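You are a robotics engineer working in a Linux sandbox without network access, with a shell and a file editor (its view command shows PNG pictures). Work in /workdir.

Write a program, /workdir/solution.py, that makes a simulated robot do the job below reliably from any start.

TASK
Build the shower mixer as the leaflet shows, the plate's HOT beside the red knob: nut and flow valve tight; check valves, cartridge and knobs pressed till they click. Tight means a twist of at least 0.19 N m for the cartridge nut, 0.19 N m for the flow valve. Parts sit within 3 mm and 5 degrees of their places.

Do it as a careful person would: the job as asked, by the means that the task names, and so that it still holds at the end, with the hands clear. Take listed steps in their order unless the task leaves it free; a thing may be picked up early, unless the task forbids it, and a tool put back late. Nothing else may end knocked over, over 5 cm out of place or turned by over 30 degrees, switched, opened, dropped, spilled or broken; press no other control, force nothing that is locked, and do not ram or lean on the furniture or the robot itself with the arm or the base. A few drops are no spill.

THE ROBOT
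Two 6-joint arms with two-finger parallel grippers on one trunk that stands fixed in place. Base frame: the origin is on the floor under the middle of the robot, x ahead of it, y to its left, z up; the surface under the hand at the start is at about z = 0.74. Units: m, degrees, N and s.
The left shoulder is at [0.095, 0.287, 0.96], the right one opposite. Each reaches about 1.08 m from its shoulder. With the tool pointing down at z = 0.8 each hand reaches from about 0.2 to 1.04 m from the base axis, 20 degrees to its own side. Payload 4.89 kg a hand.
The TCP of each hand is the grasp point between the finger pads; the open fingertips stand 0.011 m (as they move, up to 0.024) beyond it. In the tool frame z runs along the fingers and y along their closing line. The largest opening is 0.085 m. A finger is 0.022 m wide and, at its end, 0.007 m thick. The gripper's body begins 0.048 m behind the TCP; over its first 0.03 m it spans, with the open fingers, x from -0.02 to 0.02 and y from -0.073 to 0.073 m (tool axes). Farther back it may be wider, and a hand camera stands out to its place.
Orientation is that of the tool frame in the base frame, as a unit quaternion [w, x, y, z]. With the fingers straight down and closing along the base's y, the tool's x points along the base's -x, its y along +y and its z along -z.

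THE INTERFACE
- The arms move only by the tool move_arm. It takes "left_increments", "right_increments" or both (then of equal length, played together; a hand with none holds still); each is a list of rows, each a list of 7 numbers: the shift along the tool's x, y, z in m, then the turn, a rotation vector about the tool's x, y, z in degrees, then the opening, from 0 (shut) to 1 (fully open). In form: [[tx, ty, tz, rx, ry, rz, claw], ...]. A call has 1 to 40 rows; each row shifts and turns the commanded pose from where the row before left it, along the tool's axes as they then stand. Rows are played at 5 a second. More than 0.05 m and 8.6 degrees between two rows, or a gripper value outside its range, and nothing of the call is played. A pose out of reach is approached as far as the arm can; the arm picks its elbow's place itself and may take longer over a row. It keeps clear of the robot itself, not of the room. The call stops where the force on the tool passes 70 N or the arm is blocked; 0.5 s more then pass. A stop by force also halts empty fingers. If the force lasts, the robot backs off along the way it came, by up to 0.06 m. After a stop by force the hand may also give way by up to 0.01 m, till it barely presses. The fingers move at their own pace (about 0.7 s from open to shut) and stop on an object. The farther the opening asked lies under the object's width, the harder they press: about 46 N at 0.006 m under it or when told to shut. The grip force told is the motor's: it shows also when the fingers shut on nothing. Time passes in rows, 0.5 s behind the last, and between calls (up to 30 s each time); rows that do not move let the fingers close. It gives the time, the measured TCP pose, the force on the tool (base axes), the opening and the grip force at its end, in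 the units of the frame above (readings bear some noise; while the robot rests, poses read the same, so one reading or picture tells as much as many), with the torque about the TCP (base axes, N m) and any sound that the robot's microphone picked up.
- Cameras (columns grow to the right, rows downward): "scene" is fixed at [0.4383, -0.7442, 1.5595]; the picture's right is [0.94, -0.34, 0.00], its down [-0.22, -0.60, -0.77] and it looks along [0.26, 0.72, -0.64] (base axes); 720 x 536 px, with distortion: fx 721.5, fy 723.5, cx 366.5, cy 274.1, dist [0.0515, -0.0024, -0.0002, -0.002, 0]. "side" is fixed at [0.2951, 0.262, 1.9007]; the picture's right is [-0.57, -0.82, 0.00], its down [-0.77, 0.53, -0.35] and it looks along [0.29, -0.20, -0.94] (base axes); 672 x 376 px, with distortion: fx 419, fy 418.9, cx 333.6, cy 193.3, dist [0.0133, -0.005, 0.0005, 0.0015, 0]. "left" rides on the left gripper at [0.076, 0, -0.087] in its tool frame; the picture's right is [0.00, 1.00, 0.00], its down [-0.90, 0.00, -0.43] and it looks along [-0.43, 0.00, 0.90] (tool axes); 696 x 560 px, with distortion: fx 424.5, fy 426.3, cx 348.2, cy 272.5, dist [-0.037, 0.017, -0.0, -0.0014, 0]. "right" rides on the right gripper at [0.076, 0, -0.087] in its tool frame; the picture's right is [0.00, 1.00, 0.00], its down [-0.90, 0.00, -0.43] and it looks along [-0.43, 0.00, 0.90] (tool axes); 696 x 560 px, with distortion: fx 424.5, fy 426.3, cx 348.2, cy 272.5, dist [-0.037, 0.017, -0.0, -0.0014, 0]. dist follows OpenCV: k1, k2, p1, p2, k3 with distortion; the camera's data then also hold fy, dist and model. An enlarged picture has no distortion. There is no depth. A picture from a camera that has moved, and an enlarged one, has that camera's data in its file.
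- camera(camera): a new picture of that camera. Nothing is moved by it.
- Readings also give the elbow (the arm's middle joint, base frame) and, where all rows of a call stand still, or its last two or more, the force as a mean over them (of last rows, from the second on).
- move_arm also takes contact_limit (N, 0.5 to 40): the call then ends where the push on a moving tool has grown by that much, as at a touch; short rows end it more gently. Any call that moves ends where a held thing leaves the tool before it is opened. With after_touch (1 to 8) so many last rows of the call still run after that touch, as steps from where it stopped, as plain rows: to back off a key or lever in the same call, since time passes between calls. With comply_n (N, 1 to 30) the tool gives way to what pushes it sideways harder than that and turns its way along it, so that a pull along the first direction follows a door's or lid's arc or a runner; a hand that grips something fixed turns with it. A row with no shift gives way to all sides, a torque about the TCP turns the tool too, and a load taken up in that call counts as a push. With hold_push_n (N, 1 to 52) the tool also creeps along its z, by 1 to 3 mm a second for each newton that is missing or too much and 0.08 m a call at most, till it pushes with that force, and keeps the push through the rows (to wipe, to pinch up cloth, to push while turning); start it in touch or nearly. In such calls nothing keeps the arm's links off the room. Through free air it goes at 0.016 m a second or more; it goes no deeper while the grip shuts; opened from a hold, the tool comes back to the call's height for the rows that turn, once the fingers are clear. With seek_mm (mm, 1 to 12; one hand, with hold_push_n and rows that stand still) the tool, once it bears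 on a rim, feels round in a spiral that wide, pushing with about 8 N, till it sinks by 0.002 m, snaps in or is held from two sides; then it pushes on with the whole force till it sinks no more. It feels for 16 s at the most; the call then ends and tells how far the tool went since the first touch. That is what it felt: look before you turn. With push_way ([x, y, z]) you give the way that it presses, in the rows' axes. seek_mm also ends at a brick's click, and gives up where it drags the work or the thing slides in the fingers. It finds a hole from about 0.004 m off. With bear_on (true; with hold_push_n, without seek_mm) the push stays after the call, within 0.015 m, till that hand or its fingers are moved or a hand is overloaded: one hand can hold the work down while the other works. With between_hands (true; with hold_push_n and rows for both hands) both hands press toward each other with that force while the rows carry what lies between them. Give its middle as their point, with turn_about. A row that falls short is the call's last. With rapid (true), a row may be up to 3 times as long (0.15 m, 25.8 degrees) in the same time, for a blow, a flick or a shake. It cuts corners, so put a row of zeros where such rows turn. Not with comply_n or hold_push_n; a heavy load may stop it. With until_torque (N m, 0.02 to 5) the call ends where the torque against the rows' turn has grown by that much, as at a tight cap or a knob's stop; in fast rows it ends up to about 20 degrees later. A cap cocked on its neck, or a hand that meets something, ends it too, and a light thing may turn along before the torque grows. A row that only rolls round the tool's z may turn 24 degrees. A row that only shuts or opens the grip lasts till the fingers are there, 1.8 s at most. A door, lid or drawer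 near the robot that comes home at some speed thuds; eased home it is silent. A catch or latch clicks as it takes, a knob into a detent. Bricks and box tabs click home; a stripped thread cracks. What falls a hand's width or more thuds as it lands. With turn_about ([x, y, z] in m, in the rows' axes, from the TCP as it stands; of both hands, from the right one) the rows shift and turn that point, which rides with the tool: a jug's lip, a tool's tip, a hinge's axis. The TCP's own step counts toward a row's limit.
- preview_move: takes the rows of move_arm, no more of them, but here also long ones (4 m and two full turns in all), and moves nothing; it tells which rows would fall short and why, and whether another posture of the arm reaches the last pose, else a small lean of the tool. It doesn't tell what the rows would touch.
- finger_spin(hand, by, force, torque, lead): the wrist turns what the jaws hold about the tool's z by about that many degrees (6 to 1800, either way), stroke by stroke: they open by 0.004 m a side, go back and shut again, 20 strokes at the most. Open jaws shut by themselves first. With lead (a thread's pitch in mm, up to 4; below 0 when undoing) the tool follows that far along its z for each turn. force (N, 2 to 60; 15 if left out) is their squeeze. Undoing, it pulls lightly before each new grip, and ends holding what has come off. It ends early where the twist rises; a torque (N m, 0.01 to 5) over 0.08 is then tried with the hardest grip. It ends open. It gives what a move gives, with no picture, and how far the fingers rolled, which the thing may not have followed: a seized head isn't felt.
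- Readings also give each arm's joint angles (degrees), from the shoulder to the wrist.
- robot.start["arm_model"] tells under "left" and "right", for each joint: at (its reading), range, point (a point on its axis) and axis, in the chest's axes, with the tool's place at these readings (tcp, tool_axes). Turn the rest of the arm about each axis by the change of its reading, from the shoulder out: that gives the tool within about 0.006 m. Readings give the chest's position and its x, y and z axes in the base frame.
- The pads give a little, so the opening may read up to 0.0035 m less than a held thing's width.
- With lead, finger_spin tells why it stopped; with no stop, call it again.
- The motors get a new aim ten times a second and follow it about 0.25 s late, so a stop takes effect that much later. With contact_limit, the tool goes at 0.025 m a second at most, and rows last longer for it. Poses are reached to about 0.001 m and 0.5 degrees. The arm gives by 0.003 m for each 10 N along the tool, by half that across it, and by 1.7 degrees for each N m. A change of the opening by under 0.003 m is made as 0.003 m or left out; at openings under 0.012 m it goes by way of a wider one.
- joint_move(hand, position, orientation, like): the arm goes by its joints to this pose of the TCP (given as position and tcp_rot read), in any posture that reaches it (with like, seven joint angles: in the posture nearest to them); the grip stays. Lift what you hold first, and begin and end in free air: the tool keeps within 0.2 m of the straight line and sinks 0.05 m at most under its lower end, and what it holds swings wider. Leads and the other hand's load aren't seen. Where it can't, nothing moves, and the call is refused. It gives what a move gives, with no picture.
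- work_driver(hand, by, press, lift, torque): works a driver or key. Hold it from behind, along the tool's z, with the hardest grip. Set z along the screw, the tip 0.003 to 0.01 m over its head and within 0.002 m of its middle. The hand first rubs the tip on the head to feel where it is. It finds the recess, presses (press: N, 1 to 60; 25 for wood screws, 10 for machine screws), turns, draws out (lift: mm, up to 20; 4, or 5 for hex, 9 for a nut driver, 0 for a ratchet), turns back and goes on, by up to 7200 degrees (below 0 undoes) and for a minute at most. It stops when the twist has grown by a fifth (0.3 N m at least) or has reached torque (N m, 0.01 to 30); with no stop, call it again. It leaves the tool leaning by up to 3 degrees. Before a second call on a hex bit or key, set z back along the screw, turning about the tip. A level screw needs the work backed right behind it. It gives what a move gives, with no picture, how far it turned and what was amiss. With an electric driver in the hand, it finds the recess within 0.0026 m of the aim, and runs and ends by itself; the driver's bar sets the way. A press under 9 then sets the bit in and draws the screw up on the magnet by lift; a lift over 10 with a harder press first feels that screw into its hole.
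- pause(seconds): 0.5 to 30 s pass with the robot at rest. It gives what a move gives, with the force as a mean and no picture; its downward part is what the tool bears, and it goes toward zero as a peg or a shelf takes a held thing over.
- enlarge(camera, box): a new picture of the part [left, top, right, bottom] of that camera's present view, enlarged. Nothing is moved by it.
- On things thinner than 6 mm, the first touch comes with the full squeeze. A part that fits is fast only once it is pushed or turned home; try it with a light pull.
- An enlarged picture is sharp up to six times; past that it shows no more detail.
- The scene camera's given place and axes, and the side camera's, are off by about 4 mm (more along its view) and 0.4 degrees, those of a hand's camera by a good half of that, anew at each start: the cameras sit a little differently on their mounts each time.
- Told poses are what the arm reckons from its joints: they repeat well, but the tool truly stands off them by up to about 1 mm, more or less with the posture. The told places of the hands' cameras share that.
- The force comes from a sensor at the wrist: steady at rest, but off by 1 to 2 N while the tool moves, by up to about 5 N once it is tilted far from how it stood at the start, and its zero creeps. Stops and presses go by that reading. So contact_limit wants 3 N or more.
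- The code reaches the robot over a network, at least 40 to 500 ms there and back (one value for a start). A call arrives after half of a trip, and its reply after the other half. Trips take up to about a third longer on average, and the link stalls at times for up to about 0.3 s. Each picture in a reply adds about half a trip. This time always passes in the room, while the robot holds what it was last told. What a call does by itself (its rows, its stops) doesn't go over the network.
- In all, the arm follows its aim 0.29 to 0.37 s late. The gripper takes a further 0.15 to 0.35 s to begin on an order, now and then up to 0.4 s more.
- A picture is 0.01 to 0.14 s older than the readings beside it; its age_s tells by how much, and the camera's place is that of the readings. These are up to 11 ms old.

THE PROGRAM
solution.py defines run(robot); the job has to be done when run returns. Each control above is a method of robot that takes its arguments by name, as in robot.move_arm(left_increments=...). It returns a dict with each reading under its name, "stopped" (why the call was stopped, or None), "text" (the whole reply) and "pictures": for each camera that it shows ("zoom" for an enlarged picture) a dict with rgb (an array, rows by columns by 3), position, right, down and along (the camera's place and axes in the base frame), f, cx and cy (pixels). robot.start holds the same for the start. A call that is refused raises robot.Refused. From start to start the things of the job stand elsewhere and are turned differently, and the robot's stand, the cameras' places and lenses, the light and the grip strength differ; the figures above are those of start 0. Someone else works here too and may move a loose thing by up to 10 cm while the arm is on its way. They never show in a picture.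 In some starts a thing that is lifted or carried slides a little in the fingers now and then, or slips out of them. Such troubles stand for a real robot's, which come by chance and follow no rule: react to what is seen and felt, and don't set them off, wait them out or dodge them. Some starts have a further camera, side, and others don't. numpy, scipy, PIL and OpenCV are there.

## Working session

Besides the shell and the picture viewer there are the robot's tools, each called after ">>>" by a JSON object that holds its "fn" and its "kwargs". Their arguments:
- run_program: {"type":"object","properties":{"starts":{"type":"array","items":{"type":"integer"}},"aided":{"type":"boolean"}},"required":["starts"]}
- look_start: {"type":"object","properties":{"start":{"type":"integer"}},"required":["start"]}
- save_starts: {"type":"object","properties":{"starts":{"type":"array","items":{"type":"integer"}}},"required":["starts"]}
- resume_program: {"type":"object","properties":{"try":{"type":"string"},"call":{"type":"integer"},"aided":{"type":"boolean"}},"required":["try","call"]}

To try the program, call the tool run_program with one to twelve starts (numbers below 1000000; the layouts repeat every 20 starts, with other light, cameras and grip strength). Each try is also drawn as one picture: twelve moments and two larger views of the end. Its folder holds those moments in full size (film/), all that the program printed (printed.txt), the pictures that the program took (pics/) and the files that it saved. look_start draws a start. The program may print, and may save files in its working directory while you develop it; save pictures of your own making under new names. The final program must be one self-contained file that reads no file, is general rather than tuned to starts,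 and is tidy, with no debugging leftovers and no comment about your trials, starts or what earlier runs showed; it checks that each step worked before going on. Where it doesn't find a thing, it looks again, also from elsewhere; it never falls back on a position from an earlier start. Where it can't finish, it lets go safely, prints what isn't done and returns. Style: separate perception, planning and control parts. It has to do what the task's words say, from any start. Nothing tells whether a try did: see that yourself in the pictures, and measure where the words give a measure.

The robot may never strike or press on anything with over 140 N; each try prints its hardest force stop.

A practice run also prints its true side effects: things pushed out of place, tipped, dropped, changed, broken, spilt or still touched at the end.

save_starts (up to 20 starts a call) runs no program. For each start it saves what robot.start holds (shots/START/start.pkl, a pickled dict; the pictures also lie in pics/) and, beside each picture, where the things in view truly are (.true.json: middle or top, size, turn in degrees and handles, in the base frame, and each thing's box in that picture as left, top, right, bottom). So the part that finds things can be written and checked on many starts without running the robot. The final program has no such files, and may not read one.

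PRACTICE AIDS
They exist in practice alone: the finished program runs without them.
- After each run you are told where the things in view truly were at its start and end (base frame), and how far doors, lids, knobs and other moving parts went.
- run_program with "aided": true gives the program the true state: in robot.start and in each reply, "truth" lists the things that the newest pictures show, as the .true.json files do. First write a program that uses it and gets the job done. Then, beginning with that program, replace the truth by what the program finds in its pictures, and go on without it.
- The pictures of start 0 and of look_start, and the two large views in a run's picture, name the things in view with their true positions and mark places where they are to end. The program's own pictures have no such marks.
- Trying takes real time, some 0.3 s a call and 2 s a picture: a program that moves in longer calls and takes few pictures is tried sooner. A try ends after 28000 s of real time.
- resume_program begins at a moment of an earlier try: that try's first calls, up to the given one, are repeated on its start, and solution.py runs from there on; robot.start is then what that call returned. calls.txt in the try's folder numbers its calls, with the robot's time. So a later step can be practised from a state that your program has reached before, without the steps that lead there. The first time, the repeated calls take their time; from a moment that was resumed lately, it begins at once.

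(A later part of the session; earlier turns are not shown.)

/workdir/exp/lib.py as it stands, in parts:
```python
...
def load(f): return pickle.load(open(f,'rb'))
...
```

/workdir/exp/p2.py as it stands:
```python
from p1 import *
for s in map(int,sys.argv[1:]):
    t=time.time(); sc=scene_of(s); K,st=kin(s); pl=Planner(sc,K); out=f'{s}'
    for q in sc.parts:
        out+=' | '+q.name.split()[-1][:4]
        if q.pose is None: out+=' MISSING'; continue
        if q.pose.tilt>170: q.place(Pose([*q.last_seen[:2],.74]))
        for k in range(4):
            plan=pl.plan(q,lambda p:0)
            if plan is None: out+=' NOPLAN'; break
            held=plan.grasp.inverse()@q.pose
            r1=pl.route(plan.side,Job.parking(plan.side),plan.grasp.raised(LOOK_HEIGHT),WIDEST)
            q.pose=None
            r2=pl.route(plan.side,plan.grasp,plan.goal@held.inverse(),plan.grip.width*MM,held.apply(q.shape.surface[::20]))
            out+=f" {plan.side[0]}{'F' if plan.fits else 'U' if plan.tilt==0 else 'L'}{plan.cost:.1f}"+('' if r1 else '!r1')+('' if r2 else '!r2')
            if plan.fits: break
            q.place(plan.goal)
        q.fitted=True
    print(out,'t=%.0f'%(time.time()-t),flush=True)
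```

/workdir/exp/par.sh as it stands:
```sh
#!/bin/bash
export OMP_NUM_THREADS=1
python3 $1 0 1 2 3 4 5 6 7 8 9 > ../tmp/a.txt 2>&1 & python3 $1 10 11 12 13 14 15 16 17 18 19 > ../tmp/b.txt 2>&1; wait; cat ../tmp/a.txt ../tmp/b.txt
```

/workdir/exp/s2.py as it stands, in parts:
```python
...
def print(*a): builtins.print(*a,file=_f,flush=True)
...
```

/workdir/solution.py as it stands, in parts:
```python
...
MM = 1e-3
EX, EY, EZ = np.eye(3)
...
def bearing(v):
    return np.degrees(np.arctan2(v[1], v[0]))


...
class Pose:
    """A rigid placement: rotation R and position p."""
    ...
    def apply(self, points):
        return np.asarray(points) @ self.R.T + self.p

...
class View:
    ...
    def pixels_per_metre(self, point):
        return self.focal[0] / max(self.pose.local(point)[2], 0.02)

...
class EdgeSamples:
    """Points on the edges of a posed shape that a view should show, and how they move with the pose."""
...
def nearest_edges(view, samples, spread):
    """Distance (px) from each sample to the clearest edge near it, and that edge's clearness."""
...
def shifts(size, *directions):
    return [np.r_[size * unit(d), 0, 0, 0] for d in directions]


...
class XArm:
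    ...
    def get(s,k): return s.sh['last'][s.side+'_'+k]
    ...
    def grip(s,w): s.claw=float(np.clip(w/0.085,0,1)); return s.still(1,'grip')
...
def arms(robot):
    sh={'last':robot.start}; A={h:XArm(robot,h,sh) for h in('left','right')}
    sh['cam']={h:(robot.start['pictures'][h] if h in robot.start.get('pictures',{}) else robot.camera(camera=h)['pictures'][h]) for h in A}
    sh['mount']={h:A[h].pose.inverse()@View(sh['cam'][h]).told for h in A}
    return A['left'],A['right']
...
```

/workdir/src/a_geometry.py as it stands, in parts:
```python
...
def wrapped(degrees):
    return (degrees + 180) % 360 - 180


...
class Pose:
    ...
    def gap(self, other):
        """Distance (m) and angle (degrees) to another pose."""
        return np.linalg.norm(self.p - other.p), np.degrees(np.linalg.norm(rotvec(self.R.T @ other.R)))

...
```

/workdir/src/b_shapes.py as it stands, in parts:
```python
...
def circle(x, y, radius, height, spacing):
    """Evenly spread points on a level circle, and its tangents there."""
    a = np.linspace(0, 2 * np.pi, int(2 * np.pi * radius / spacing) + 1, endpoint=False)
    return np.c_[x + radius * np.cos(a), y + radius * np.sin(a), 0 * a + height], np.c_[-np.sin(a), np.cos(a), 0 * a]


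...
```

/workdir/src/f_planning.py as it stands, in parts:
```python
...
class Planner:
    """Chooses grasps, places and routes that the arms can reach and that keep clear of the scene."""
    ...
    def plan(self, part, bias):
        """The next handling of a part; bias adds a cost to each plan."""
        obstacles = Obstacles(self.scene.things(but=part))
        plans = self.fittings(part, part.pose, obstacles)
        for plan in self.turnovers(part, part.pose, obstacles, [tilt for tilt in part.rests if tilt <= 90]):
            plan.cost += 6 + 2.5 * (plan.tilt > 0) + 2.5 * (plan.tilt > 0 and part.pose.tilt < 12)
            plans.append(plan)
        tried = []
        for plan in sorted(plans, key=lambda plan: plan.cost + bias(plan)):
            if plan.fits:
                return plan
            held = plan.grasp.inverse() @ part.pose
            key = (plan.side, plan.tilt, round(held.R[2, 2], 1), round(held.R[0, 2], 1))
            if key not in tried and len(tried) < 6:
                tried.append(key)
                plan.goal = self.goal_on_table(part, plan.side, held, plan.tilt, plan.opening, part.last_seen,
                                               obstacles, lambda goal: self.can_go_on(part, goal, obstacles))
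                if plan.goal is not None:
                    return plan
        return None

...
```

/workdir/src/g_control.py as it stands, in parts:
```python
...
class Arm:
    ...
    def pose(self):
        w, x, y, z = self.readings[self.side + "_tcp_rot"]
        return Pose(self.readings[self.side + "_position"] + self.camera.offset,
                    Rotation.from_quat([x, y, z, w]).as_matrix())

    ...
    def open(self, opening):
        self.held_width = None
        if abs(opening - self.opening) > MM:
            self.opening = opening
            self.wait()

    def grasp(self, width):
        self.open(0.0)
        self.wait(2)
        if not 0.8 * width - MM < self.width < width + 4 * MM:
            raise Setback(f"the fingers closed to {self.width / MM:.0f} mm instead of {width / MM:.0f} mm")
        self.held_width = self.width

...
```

```bash
cd /workdir && python3 - <<'E'
import re
f='src/f_planning.py'; s=open(f).read()
s=s.replace("plan.cost += 6 + 2.5 * (plan.tilt > 0) + 2.5 * (plan.tilt > 0 and part.pose.tilt < 12)","plan.cost += 6 + 6 * (plan.tilt > 0) + 2 * (plan.tilt > 0 and part.pose.tilt < 12)")
open(f,'w').write(s)
E
cd exp && time ./par.sh p2.py; cat ../runs/011_start0/calls.txt | head -20; ls ../runs/011_start0; python3 -c "
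import json,glob
f=glob.glob('/workdir/shots/0/**/*.true.json',recursive=True)[0]
print(json.dumps(json.load(open(f)))[:1500])"
```

```text
0 | valv rU9.7 lF2.4 | valv rL12.9 lU8.4 lF2.4 | cart rU8.0 lF0.3 | nut lF0.0 | valv rU7.5 lF0.3 | slee lF0.3 | slee lF0.0 | plat rF0.4 | knob lF0.0 | knob lF0.2 t=6
1 | valv rU10.8 rF2.4 | valv rU8.9 rF2.4 | cart rL12.7 rU6.9 rF0.4 | nut rF0.5 | valv rL12.0 rU7.6 rF0.3 | slee rF0.4 | slee rF0.0 | plat rF1.0 | knob lU7.5 rF0.1 | knob rF0.0 t=6
2 | valv rU9.5 lF2.4 | valv lL12.0 lL12.0 lL12.0 lL12.0 | cart rU8.6 lF0.3 | nut lF0.3 | valv rL13.5 rU6.9 rF0.4 | slee lF0.3 | slee rF0.1 | plat rF1.2 | knob lF0.0 | knob rF0.1 t=9
3 | valv lU9.5 lF2.4 | valv rL12.0 lU10.8 lF2.4 | cart lU10.6 lF0.3 | nut lF0.4 | valv rU8.9 rF0.3 | slee lF0.3 | slee lF0.0 | plat rF1.0 | knob lF0.0 | knob rF0.0 t=8
4 | valv rL12.0 rU9.6 rF2.5 | valv lU8.7!r1 rF2.6 | cart rU7.1 lF0.4 | nut lF0.3 | valv rF0.4 | slee lF1.4 | slee lF0.4 | plat rF0.4 | knob lF0.6 | knob rF0.1 t=7
5 | valv rU8.4 rF2.4 | valv lL12.1 lU8.7 lF2.4 | cart rL12.5 rU6.9 rF0.3 | nut lF0.3 | valv lU7.9 lF0.3 | slee lF0.3 | slee lF0.0 | plat rF0.6 | knob lF0.0 | knob rF0.0 t=8
6 | valv lU11.0 lF2.4 | valv lL12.4 lU8.4 lF2.4 | cart lU6.9 lF0.3 | nut lF0.4 | valv lL16.5 lU6.8 lF0.3 | slee lF0.3 | slee lF0.0 | plat NOPLAN | knob lF0.0 | knob lF0.2 t=6
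7 | valv rU9.0 lF2.4 | valv lU9.1 lF2.5 | cart NOPLAN | nut lF0.3 | valv rU8.7 lF0.4 | slee lF0.9 | slee lF0.1 | plat NOPLAN | knob lF0.0 | knob rF0.7 t=4
8 | valv rL12.0 lU8.4 lF2.4 | valv rL12.0 lU8.4 rF2.4 | cart lU7.6 lF0.3 | nut rF0.1 | valv rU8.7 rF0.3 | slee lF0.3 | slee lF0.0 | plat rF0.3 | knob lF0.1 | knob rF0.0 t=7
9 | valv rU9.7 lF2.4 | valv rU9.4 lF2.4 | cart lL12.3 rU8.2 lF0.3 | nut lF0.1 | valv rU8.4 rF0.3 | slee lF0.3 | slee rF0.0 | plat rF0.3 | knob lF0.0 | knob rF0.0 t=7
10 | valv rU8.7 lF2.4 | valv lU9.1 lF2.4 | cart lU7.8 lF0.3 | nut lF0.3 | valv rL12.0 rU6.8 rF0.3 | slee lF0.3 | slee lF0.0 | plat rF1.6 | knob lF0.0 | knob rF0.0 t=6
11 | valv rU11.0 rF2.4 | valv lU9.6 lF2.4 | cart NOPLAN | nut lF0.3 | valv rU9.4 rF0.3 | slee lF0.3 | slee lF0.0 | plat rF0.7 | knob lF0.0 | knob rF0.0 t=5
12 | valv lU9.1 lF2.4 | valv lU8.4 lF2.6 | cart rU8.0 lF0.3 | nut lF0.4 | valv rU7.6 lF0.5 | slee lF0.3 | slee lF0.2 | plat rF0.9 | knob lF0.3 | knob rF0.7 t=7
13 | valv rU8.9 rF2.4 | valv lU9.5 rF2.5 | cart NOPLAN | nut lF0.4 | valv rU6.9 rF0.3 | slee rF0.5 | slee lF1.0 | plat rF0.4 | knob lF0.7 | knob rF0.0 t=6
14 | valv rL13.1 lU8.4 lF2.4 | valv lL12.0 rU8.8 lF2.6 | cart rL13.9 lU6.9 lF0.4 | nut lF0.2 | valv lF0.5 | slee lF0.4 | slee lF0.2 | plat rF0.7 | knob lF0.3 | knob rF0.4 t=7
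15 | valv rU9.3 rF2.4 | valv lL12.0 lU8.4 lF2.4 | cart rU6.9 rF0.3 | nut rF0.0 | valv rU6.8 lF0.3 | slee lF0.3 | slee lF0.0 | plat rF0.3 | knob lF0.0 | knob rF0.0 t=8
16 | valv lL12.1 rU9.7 lF2.4 | valv lL12.0 lU8.4 lF2.4 | cart lU7.4 lF0.3 | nut lF0.4 | valv lF1.0 | slee lF0.3 | slee lF0.0 | plat NOPLAN | knob lF0.0 | knob lF0.1 t=6
17 | valv rL12.1 rL12.0 rL12.0 rL12.0 | valv rU11.5 rF2.4 | cart lU7.6!r1 rF0.3 | nut rF0.5 | valv rL12.0 rU8.1 rF0.3 | slee rF0.3 | slee lU6.0!r1 rF0.0 | plat rF0.8 | knob rU8.3 rF0.1 | knob rF0.0 t=8
18 | valv lU11.0 lF2.4 | valv rU8.4 rF2.4 | cart rL12.0 rU8.2 rF0.3 | nut rF0.3 | valv rU6.8 rF0.3 | slee lF0.3 | slee rF0.0 | plat rF0.4 | knob lF0.0 | knob rF0.0 t=6
19 | valv rL12.0 rU8.4 lF2.4 | valv lL12.1 lL12.0 lL12.0 lL12.0 | cart rU7.1 lF0.3 | nut lF0.1 | valv rF0.4 | slee lF0.3 | slee lF0.0 | plat rF0.9 | knob lF0.0 | knob rF0.2 t=7
1 2.2 s move_arm
2 7.1 s move_arm
3 8.2 s move_arm
4 8.5 s enlarge
5 10.0 s move_arm
6 12.1 s move_arm
7 13.8 s move_arm
8 15.1 s move_arm
9 16.1 s move_arm
10 16.4 s enlarge
11 21.1 s move_arm
12 21.3 s enlarge
13 22.8 s move_arm
14 25.1 s move_arm
15 26.6 s move_arm
16 27.9 s move_arm
17 30.6 s move_arm
18 31.6 s move_arm
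19 31.9 s enlarge
20 35.8 s move_arm
calls.txt
film
film.png
knob_body.pkl
knob_body.png
knob_body_fit.png
knob_done.pkl
knob_done.png
knob_done_fit.png
knob_h3.pkl
knob_h3.png
knob_h3_fit.png
knob_h4.pkl
knob_h4.png
knob_h4_fit.png
knob_st.pkl
knob_st.png
knob_st_fit.png
pics
plate.pkl
plate.png
plate_done.pkl
plate_done.png
plate_done_fit.png
plate_fit.png
plate_h1.pkl
plate_h1.png
plate_h1_fit.png
plate_h2.pkl
plate_h2.png
plate_h2_fit.png
plate_h3.pkl
plate_h3.png
plate_h3_fit.png
printed.txt
sl0_body.pkl
sl0_body.png
sl0_body_fit.png
sl0_done.pkl
sl0_done.png
sl0_done_fit.png
sl0_h3.pkl
sl0_h3.png
sl0_h3_fit.png
sl0_h4.pkl
sl0_h4.png
sl0_h4_fit.png
sl0_st.pkl
sl0_st.png
sl0_st_fit.png
sl1_body.pkl
sl1_body.png
sl1_body_fit.png
sl1_done.pkl
sl1_done.png
sl1_done_fit.png
sl1_h3.pkl
sl1_h3.png
sl1_h3_fit.png
sl1_h4.pkl
sl1_h4.png
sl1_h4_fit.png
sl1_st.pkl
sl1_st.png
sl1_st_fit.png
solution.py
{"time_s": 0.0, "things": [{"name": "trim sleeve", "centre": [0.782, 0.252, 0.769], "size": [0.056, 0.056, 0.058], "yaw": -114.0, "tilt": 0, "foot_top_z": [0.74, 0.798], "box": [228, 184, 251, 209]}, {"name": "trim sleeve", "centre": [0.657, 0.442, 0.769], "size": [0.056, 0.056, 0.058], "yaw": -180.0, "tilt": 0, "foot_top_z": [0.74, 0.798], "box": [193, 259, 215, 280]}, {"name": "cover plate", "centre": [0.829, -0.212, 0.747], "size": [0.19, 0.11, 0.014], "yaw": -132.0, "tilt": 0, "foot_top_z": [0.74, 0.754], "box": [329, 92, 392, 129]}, {"name": "red check valve", "centre": [0.591, 0.142, 0.747], "size": [0.014, 0.014, 0.023], "yaw": -107.0, "tilt": 90, "foot_top_z": [0.74, 0.754], "box": [304, 227, 312, 234]}, {"name": "blue check valve", "centre": [0.651, -0.146, 0.747], "size": [0.014, 0.014, 0.023], "yaw": -56.0, "tilt": 90, "foot_top_z": [0.74, 0.754], "box": [374, 158, 380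, 166]}, {"name": "thermostat cartridge", "centre": [0.496, 0.061, 0.753], "size": [0.026, 0.026, 0.072], "yaw": 178.0, "tilt": 90, "foot_top_z": [0.74, 0.766], "box": [340, 228, 359, 252]}, {"name": "cartridge nut", "centre": [0.408, 0.338, 0.751], "size": [0.045, 0.045, 0.022], "yaw": 2.0, "tilt": 0, "foot_top_z": [0.74, 0.762], "box": [275, 318, 293, 337]}, {"name": "flow valve", "centre": [0.642, -0.044, 0.759], "size": [0.04, 0.035, 0.066], "yaw": -140.0, "tilt": 80, "foot_top_z": [0.736, 0.782], "box": [345, 170, 358, 191]}, {"name": "temperature knob", "centre": [0.762, 0.339, 0.757], "size": [
real	1m7.802s
user	2m11.610s
sys	0m2.036s
```

```bash
cd /workdir && cat > exp/harness.py <<'E'


# ---------------- development harness ----------------
import time, pickle, sys, os, traceback
np.set_printoptions(precision=1, suppress=True, linewidth=250)
_LOG = open('log.txt', 'w')
_S = dict(n=0, t=0.0, pic=0, truth=None, t0=time.time())
RESUME = None
def log(*a):
    _LOG.write(' '.join(str(x) for x in a) + '\n'); _LOG.flush()
_print = print
def print(*a):
    log('>>>', *a); _print(f"[{_S['n']} {_S['t']:.0f}s]", *a)
def pp(p):
    return 'None' if p is None else f"{p.p*1e3} y{bearing(p.axis) if 5 < p.tilt < 175 else wrapped(p.yaw):.0f} t{p.tilt:.1f}"
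class Logged:
    def __init__(self, robot):
        self._r, self.start, self.Refused = robot, robot.start, robot.Refused
    def __getattr__(self, name):
        f = getattr(self._r, name)
        def call(**k):
            fr = sys._getframe(2); who = []
            while fr and len(who) < 3:
                if fr.f_code.co_name not in ('play', 'follow', 'move', 'call'): who.append(fr.f_code.co_name)
                fr = fr.f_back
            _S['n'] += 1
            r = f(**k)
            _S['t'] = r.get('time', _S['t'])
            if 'truth' in r: _S['truth'] = r['truth']
            side = k.get('hand') or k.get('camera') or ('left' if 'left_increments' in k else 'right')
            if name in ('camera', 'enlarge'):
                return r
            opts = {a: (len(v) if a.endswith('increments') else v) for a, v in k.items() if a != 'hand'}
            opts = ' '.join(f"{a.split('_')[-1][:4]}={v}" for a, v in opts.items())
            extra = [l for l in r['text'].splitlines() if l.startswith('heard') or 'rolled' in l or 'seek' in l or 'felt' in l]
            w, x, y, z = r[side + '_tcp_rot']; P = Pose(r[side + '_position'], Rotation.from_quat([x, y, z, w]).as_matrix())
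            st = (r['stopped'] or '').replace('the force on the tool changed by as much as was asked', 'touch').replace('stopped in row', '@')[:110]
            log(f"{_S['n']} {_S['t']:.0f}s {side[0]} {'<'.join(who)} {opts} p{P.p*1e3} y{wrapped(P.yaw):.0f} t{180-P.tilt:.0f} F{np.array(r[side+'_wrist_force'])} w{r[side+'_width']*1e3:.1f} {st} {extra or ''}")
            return r
        return call
_fit_shape = fit_shape
def fit_shape(view, shape, pose, freedoms, others=()):
    out, q = _fit_shape(view, shape, pose, freedoms, others)
    who = sys._getframe(1).f_code.co_name
    if who == '<listcomp>': who = sys._getframe(2).f_code.co_name
    if who == 'review' and q > FITTED_QUALITY: return out, q
    _S['pic'] += 1
    im = np.ascontiguousarray(view.rgb[:, :, ::-1]).copy()
    s = EdgeSamples(view, shape, out, shifts(1e-3, EX), others)
    if s.count:
        fine = max(1.0, 0.12 * MM * view.pixels_per_metre(out.apply(shape.middle)))
        g, c = nearest_edges(view, s, fine)
        for p, rr, ww in zip(s.uv, g, c):
            cv2.circle(im, tuple(np.round(p * 8).astype(int)), 9, (0, 255, 0) if abs(rr) < fine and ww > .3 else (255, 0, 255), -1, cv2.LINE_AA, 3)
    name = f"f{_S['n']:04d}_{_S['pic']:03d}_{who}"
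    cv2.putText(im, f"{name} q{q:.2f}", (4, 18), 0, 0.6, (0, 255, 255), 2)
    cv2.imwrite(name + '.jpg', im, [cv2.IMWRITE_JPEG_QUALITY, 85])
    mid = out.apply(shape.middle); tr = ''
    if _S['truth'] and who in ('identify', 'fit_in_hand', 'seated'):
        t = min(_S['truth'], key=lambda t: np.linalg.norm(mid - t['centre']))
        tr = f"truth {t['name']} d{(mid - t['centre'])*1e3} y{t['yaw']} t{t['tilt']}"
    log(f"   fit {name} q{q:.2f} {pp(out)} moved{(mid - pose.apply(shape.middle))*1e3} {pose.gap(out)[1]:.1f}deg {tr}")
    return out, q
_look = Arm.look
def _saving_look(self, target=None, size=None):
    v = _look(self, target, size)
    pickle.dump(dict(told=(v.told.p, v.told.R), focal=v.focal, centre=v.centre, dist=v.dist, side=self.side,
                     png=cv2.imencode('.jpg', v.rgb, [cv2.IMWRITE_JPEG_QUALITY, 97])[1], truth=_S['truth'],
                     cam=(self.camera.correction.p, self.camera.correction.R, self.camera.offset, self.camera.table_tint),
                     occ=[(p.p, p.R, lo, hi) for p, lo, hi in v.occluders]), open(f"v{_S['n']:04d}.pkl", 'wb'))
    return v
Arm.look = _saving_look
_plan = Planner.plan
def _logged_plan(self, part, *a, **k):
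    t = time.process_time(); p = _plan(self, part, *a, **k)
    log(f"   plan {part.name} at {pp(part.pose)}:", None if p is None else f"{p.side} cost{p.cost:.1f} fits={p.fits} tilt={p.tilt} grip{p.grip.width} grasp {p.grasp.p*1e3} y{wrapped(p.grasp.yaw):.0f} t{180-p.grasp.tilt:.0f} goal {pp(p.goal)}", f"cpu{time.process_time()-t:.1f}")
    return p
Planner.plan = _logged_plan
def _pk(p): return None if p is None else (p.p, p.R)
def _up(p): return None if p is None else Pose(*p)
_fit = Job.fit
def _saving_fit(self, part):
    if part.fitted: return
    sc = self.scene
    pickle.dump(dict(outline=sc.outline, body=_pk(sc.body), leaflet=_pk(sc.leaflet), working=self.working,
                     parts=[(_pk(q.pose), q.last_seen, q.fitted) for q in sc.parts], start={k: v for k, v in _S['start'].items() if k != 'truth'},
                     cams={s: (_pk(a.camera.correction), a.camera.offset, a.camera.table_tint, a.opening) for s, a in self.arms.items()},
                     readings={k: v for k, v in self.arms['left'].readings.items() if k.startswith(('left_', 'right_'))}),
                open(f"state{_S['n']:04d}.pkl", 'wb'))
    log(f"=== {part.name} call {_S['n']} real {time.time()-_S['t0']:.0f} cpu {time.process_time():.0f}")
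    return _fit(self, part)
Job.fit = _saving_fit
_know = Job.get_to_know_the_table
def _resumed_know(self):
    if RESUME is None:
        _know(self)
        sc = self.scene
        log('body', pp(sc.body), 'leaflet', pp(sc.leaflet), {s: (a.camera.offset * 1e3, a.camera.correction.p * 1e3) for s, a in self.arms.items()})
        for q in sc.parts: log('  ', q.name, pp(q.pose))
        return
    d, sc = _S['state'], self.scene
    sc.outline, sc.body, sc.leaflet, self.working = d['outline'], _up(d['body']), _up(d['leaflet']), d['working']
    for q, (p, ls, f) in zip(sc.parts, d['parts']): q.pose, q.last_seen, q.fitted = _up(p), ls, f
    for s, (c, o, t, op) in d['cams'].items():
        a = self.arms[s]; a.camera.correction, a.camera.offset, a.camera.table_tint, a.opening = _up(c), o, t, op
    self.arms['left'].readings.update(d['readings'])
Job.get_to_know_the_table = _resumed_know
_run = run
def run(robot):
    r = Logged(robot)
    if RESUME:
        _S['state'] = pickle.load(open(RESUME, 'rb')); r.start = _S['state']['start']; _S['n'] = int(RESUME[-8:-4])
    _S['start'] = r.start
    try:
        _run(r)
    except Exception:
        log(traceback.format_exc()); raise
    log(f"end real {time.time()-_S['t0']:.0f} cpu {time.process_time():.0f}")
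E
cat > mk.sh <<'E'
#!/bin/bash
# mk.sh [dev [STATEFILE]] 
cd /workdir
cat src/[a-z]_*.py > solution.py
if [ "$1" = dev ]; then cat exp/harness.py >> solution.py; fi
if [ -n "$2" ]; then echo "RESUME = '$(readlink -f $2)'" >> solution.py; fi
python3 -m py_compile solution.py
E
./mk.sh dev; wc solution.py
```

```text
 1948 11089 94754 solution.py
```

>>> {"fn": "run_program", "kwargs": {"starts": [0,5,10,15], "aided": true}}

```text
start 0: the program ran to its end; ended at 1787 s after 692 calls; force stops 0; side effects: none; picture: runs/014_start0/film.png
truly, at the start (base frame, m): trim sleeve middle [0.782, 0.252, 0.769], turned -114.0 degrees; trim sleeve middle [0.657, 0.442, 0.769], turned -180.0 degrees; cover plate middle [0.829, -0.212, 0.747], turned -132.0 degrees; red check valve middle [0.591, 0.142, 0.747], turned -107.0 degrees; blue check valve middle [0.651, -0.146, 0.747], turned -56.0 degrees; thermostat cartridge middle [0.496, 0.061, 0.753], turned 178.0 degrees; cartridge nut middle [0.408, 0.338, 0.751], turned 2.0 degrees; flow valve middle [0.642, -0.044, 0.759], turned -140.0 degrees; temperature knob middle [0.762, 0.339, 0.757], turned 78.0 degrees; flow knob middle [0.767, -0.024, 0.757], turned 172.0 degrees
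truly, at the end (base frame, m): trim sleeve middle [0.782, 0.252, 0.769], turned -114.0 degrees; trim sleeve middle [0.657, 0.442, 0.769], turned -180.0 degrees; cover plate middle [0.829, -0.212, 0.747], turned -132.0 degrees; red check valve middle [0.712, 0.125, 0.792], turned -146.0 degrees; blue check valve middle [0.678, 0.12, 0.792], turned -165.0 degrees; thermostat cartridge middle [0.688, 0.17, 0.835], turned -113.0 degrees; cartridge nut middle [0.408, 0.338, 0.751], turned 2.0 degrees; flow valve middle [0.642, -0.044, 0.759], turned -140.0 degrees; temperature knob middle [0.762, 0.339, 0.757], turned 78.0 degrees; flow knob middle [0.767, -0.024, 0.757], turned 172.0 degrees
[87 241s] blue check valve: fitted
[143 360s] red check valve: fitted
[182 448s] cartridge: the arm fell short
[205 492s] cartridge: the arm fell short
[216 514s] cartridge: it slipped out of the fingers
[266 648s] cartridge: it is not where it was
[289 711s] cartridge: it is not where it was
[360 894s] cartridge: no grasp is free
[412 1032s] cartridge: no grasp is free
[464 1171s] cartridge: it is nowhere in sight
[494 1262s] cartridge: it is not where it was
[517 1326s] cartridge: it is not where it was
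[588 1507s] cartridge: no grasp is free
[640 1648s] cartridge: no grasp is free
[692 1787s] cartridge: it is nowhere in sight
[692 1787s] giving up, since the cartridge could not be fitted; not fitted: cartridge, cartridge nut, flow valve, cartridge's sleeve, flow valve's sleeve, cover plate, red knob, black knob

start 5: the program ran to its end; ended at 183 s after 66 calls; force stops 0; side effects: none; picture: runs/014_start5/film.png
truly, at the start (base frame, m): trim sleeve middle [0.648, 0.47, 0.769], turned -112.0 degrees; trim sleeve middle [0.434, 0.162, 0.769], turned 66.0 degrees; cover plate middle [0.771, -0.292, 0.747], turned 106.0 degrees; red check valve middle [0.532, 0.182, 0.747], turned -57.0 degrees; blue check valve middle [0.573, -0.164, 0.747], turned 166.0 degrees; thermostat cartridge middle [0.744, 0.033, 0.753], turned 81.0 degrees; cartridge nut middle [0.536, 0.309, 0.751], turned -178.0 degrees; flow valve middle [0.716, -0.138, 0.759], turned -173.0 degrees; temperature knob middle [0.657, 0.253, 0.757], turned -180.0 degrees; flow knob middle [0.548, -0.252, 0.757], turned -98.0 degrees
truly, at the end (base frame, m): trim sleeve middle [0.648, 0.47, 0.769], turned -112.0 degrees; trim sleeve middle [0.434, 0.162, 0.769], turned 66.0 degrees; cover plate middle [0.771, -0.292, 0.747], turned 106.0 degrees; red check valve middle [0.532, 0.182, 0.747], turned -57.0 degrees; blue check valve middle [0.573, -0.164, 0.747], turned 166.0 degrees; thermostat cartridge middle [0.744, 0.033, 0.753], turned 81.0 degrees; cartridge nut middle [0.536, 0.309, 0.751], turned -178.0 degrees; flow valve middle [0.716, -0.138, 0.759], turned -173.0 degrees; temperature knob middle [0.657, 0.253, 0.757], turned -180.0 degrees; flow knob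 middle [0.548, -0.252, 0.757], turned -98.0 degrees
[49 130s] blue check valve: no way leads there
[50 144s] blue check valve: no way leads there
[51 147s] blue check valve: no way leads there
[52 150s] blue check valve: no way leads there
[53 152s] blue check valve: no way leads there
[54 155s] blue check valve: no way leads there
[55 157s] blue check valve: no way leads there
[56 159s] blue check valve: no way leads there
[57 161s] blue check valve: no way leads there
[58 162s] blue check valve: no way leads there
[59 164s] blue check valve: no way leads there
[60 166s] blue check valve: no way leads there
[61 168s] blue check valve: no way leads there
[62 170s] blue check valve: no way leads there
[63 172s] giving up, since the blue check valve could not be fitted; not fitted: blue check valve, red check valve, cartridge, cartridge nut, flow valve, cartridge's sleeve, flow valve's sleeve, cover plate, red knob, black knob

start 10: the program ran to its end; ended at 2435 s after 923 calls; force stops 0; side effects: none; picture: runs/014_start10/film.png
truly, at the start (base frame, m): trim sleeve middle [0.724, 0.203, 0.769], turned 26.0 degrees; trim sleeve middle [0.832, 0.38, 0.769], turned 54.0 degrees; cover plate middle [0.952, -0.238, 0.747], turned 115.0 degrees; red check valve middle [0.591, 0.098, 0.747], turned -71.0 degrees; blue check valve middle [0.62, -0.161, 0.747], turned 146.0 degrees; thermostat cartridge middle [0.856, 0.079, 0.753], turned 117.0 degrees; cartridge nut middle [0.683, 0.316, 0.751], turned 69.0 degrees; flow valve middle [0.775, -0.143, 0.759], turned 70.0 degrees; temperature knob middle [0.769, 0.284, 0.757], turned -103.0 degrees; flow knob middle [0.758, -0.216, 0.757], turned -99.0 degrees
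truly, at the end (base frame, m): trim sleeve middle [0.724, 0.203, 0.769], turned 26.0 degrees; trim sleeve middle [0.832, 0.38, 0.769], turned 54.0 degrees; cover plate middle [0.952, -0.238, 0.747], turned 115.0 degrees; red check valve middle [0.74, 0.037, 0.792], turned -173.0 degrees; blue check valve middle [0.706, 0.038, 0.792], turned -157.0 degrees; thermostat cartridge middle [0.856, 0.079, 0.753], turned 117.0 degrees; cartridge nut middle [0.683, 0.316, 0.751], turned 69.0 degrees; flow valve middle [0.775, -0.143, 0.759], turned 70.0 degrees; temperature knob middle [0.769, 0.284, 0.757], turned -103.0 degrees; flow knob middle [0.758, -0.216, 0.757], turned -99.0 degrees
[89 230s] blue check valve: fitted
[130 323s] red check valve: the arm fell short
[131 324s] red check valve: no grasp is free
[203 498s] red check valve: it is nowhere in sight
[275 691s] red check valve: it is nowhere in sight
[347 886s] red check valve: it is nowhere in sight
[419 1079s] red check valve: it is nowhere in sight
[491 1272s] red check valve: it is nowhere in sight
[563 1466s] red check valve: it is nowhere in sight
[635 1660s] red check valve: it is nowhere in sight
[707 1854s] red check valve: it is nowhere in sight
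[779 2048s] red check valve: it is nowhere in sight
[851 2242s] red check valve: it is nowhere in sight
[923 2435s] red check valve: it is nowhere in sight
[923 2435s] giving up, since the red check valve could not be fitted; not fitted: red check valve, cartridge, cartridge nut, flow valve, cartridge's sleeve, flow valve's sleeve, cover plate, red knob, black knob

start 15: the program ran to its end; ended at 1454 s after 608 calls; force stops 0; side effects: none; picture: runs/014_start15/film.png
truly, at the start (base frame, m): trim sleeve middle [0.665, 0.195, 0.769], turned -105.0 degrees; trim sleeve middle [0.633, 0.298, 0.769], turned 40.0 degrees; cover plate middle [0.749, -0.278, 0.747], turned -66.0 degrees; red check valve middle [0.517, 0.037, 0.747], turned 141.0 degrees; blue check valve middle [0.471, -0.125, 0.747], turned -35.0 degrees; thermostat cartridge middle [0.444, -0.021, 0.753], turned 4.0 degrees; cartridge nut middle [0.567, 0.206, 0.751], turned -43.0 degrees; flow valve middle [0.541, -0.203, 0.759], turned 122.0 degrees; temperature knob middle [0.759, 0.259, 0.757], turned -119.0 degrees; flow knob middle [0.529, -0.291, 0.757], turned -23.0 degrees
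truly, at the end (base frame, m): trim sleeve middle [0.665, 0.195, 0.769], turned -105.0 degrees; trim sleeve middle [0.633, 0.298, 0.769], turned 40.0 degrees; cover plate middle [0.749, -0.278, 0.747], turned -66.0 degrees; red check valve middle [0.671, 0.01, 0.792], turned 15.0 degrees; blue check valve middle [0.637, 0.007, 0.792], turned -161.0 degrees; thermostat cartridge middle [0.444, -0.021, 0.753], turned 4.0 degrees; cartridge nut middle [0.567, 0.206, 0.751], turned -43.0 degrees; flow valve middle [0.541, -0.203, 0.759], turned 122.0 degrees; temperature knob middle [0.759, 0.259, 0.757], turned -119.0 degrees; flow knob middle [0.529, -0.291, 0.757], turned -23.0 degrees
[89 232s] blue check valve: fitted
[98 250s] red check valve: the fingers closed to 0 mm instead of 13 mm
[159 377s] red check valve: the arm fell short
[181 415s] red check valve: the arm fell short
[203 453s] red check valve: the arm fell short
[225 491s] red check valve: the arm fell short
[247 529s] red check valve: the arm fell short
[248 530s] red check valve: no grasp is free
[320 700s] red check valve: it is nowhere in sight
[392 890s] red check valve: it is nowhere in sight
[464 1078s] red check valve: it is nowhere in sight
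[536 1266s] red check valve: it is nowhere in sight
[608 1454s] red check valve: it is nowhere in sight
[608 1454s] giving up, since the red check valve could not be fitted; not fitted: red check valve, cartridge, cartridge nut, flow valve, cartridge's sleeve, flow valve's sleeve, cover plate, red knob, black knob
```

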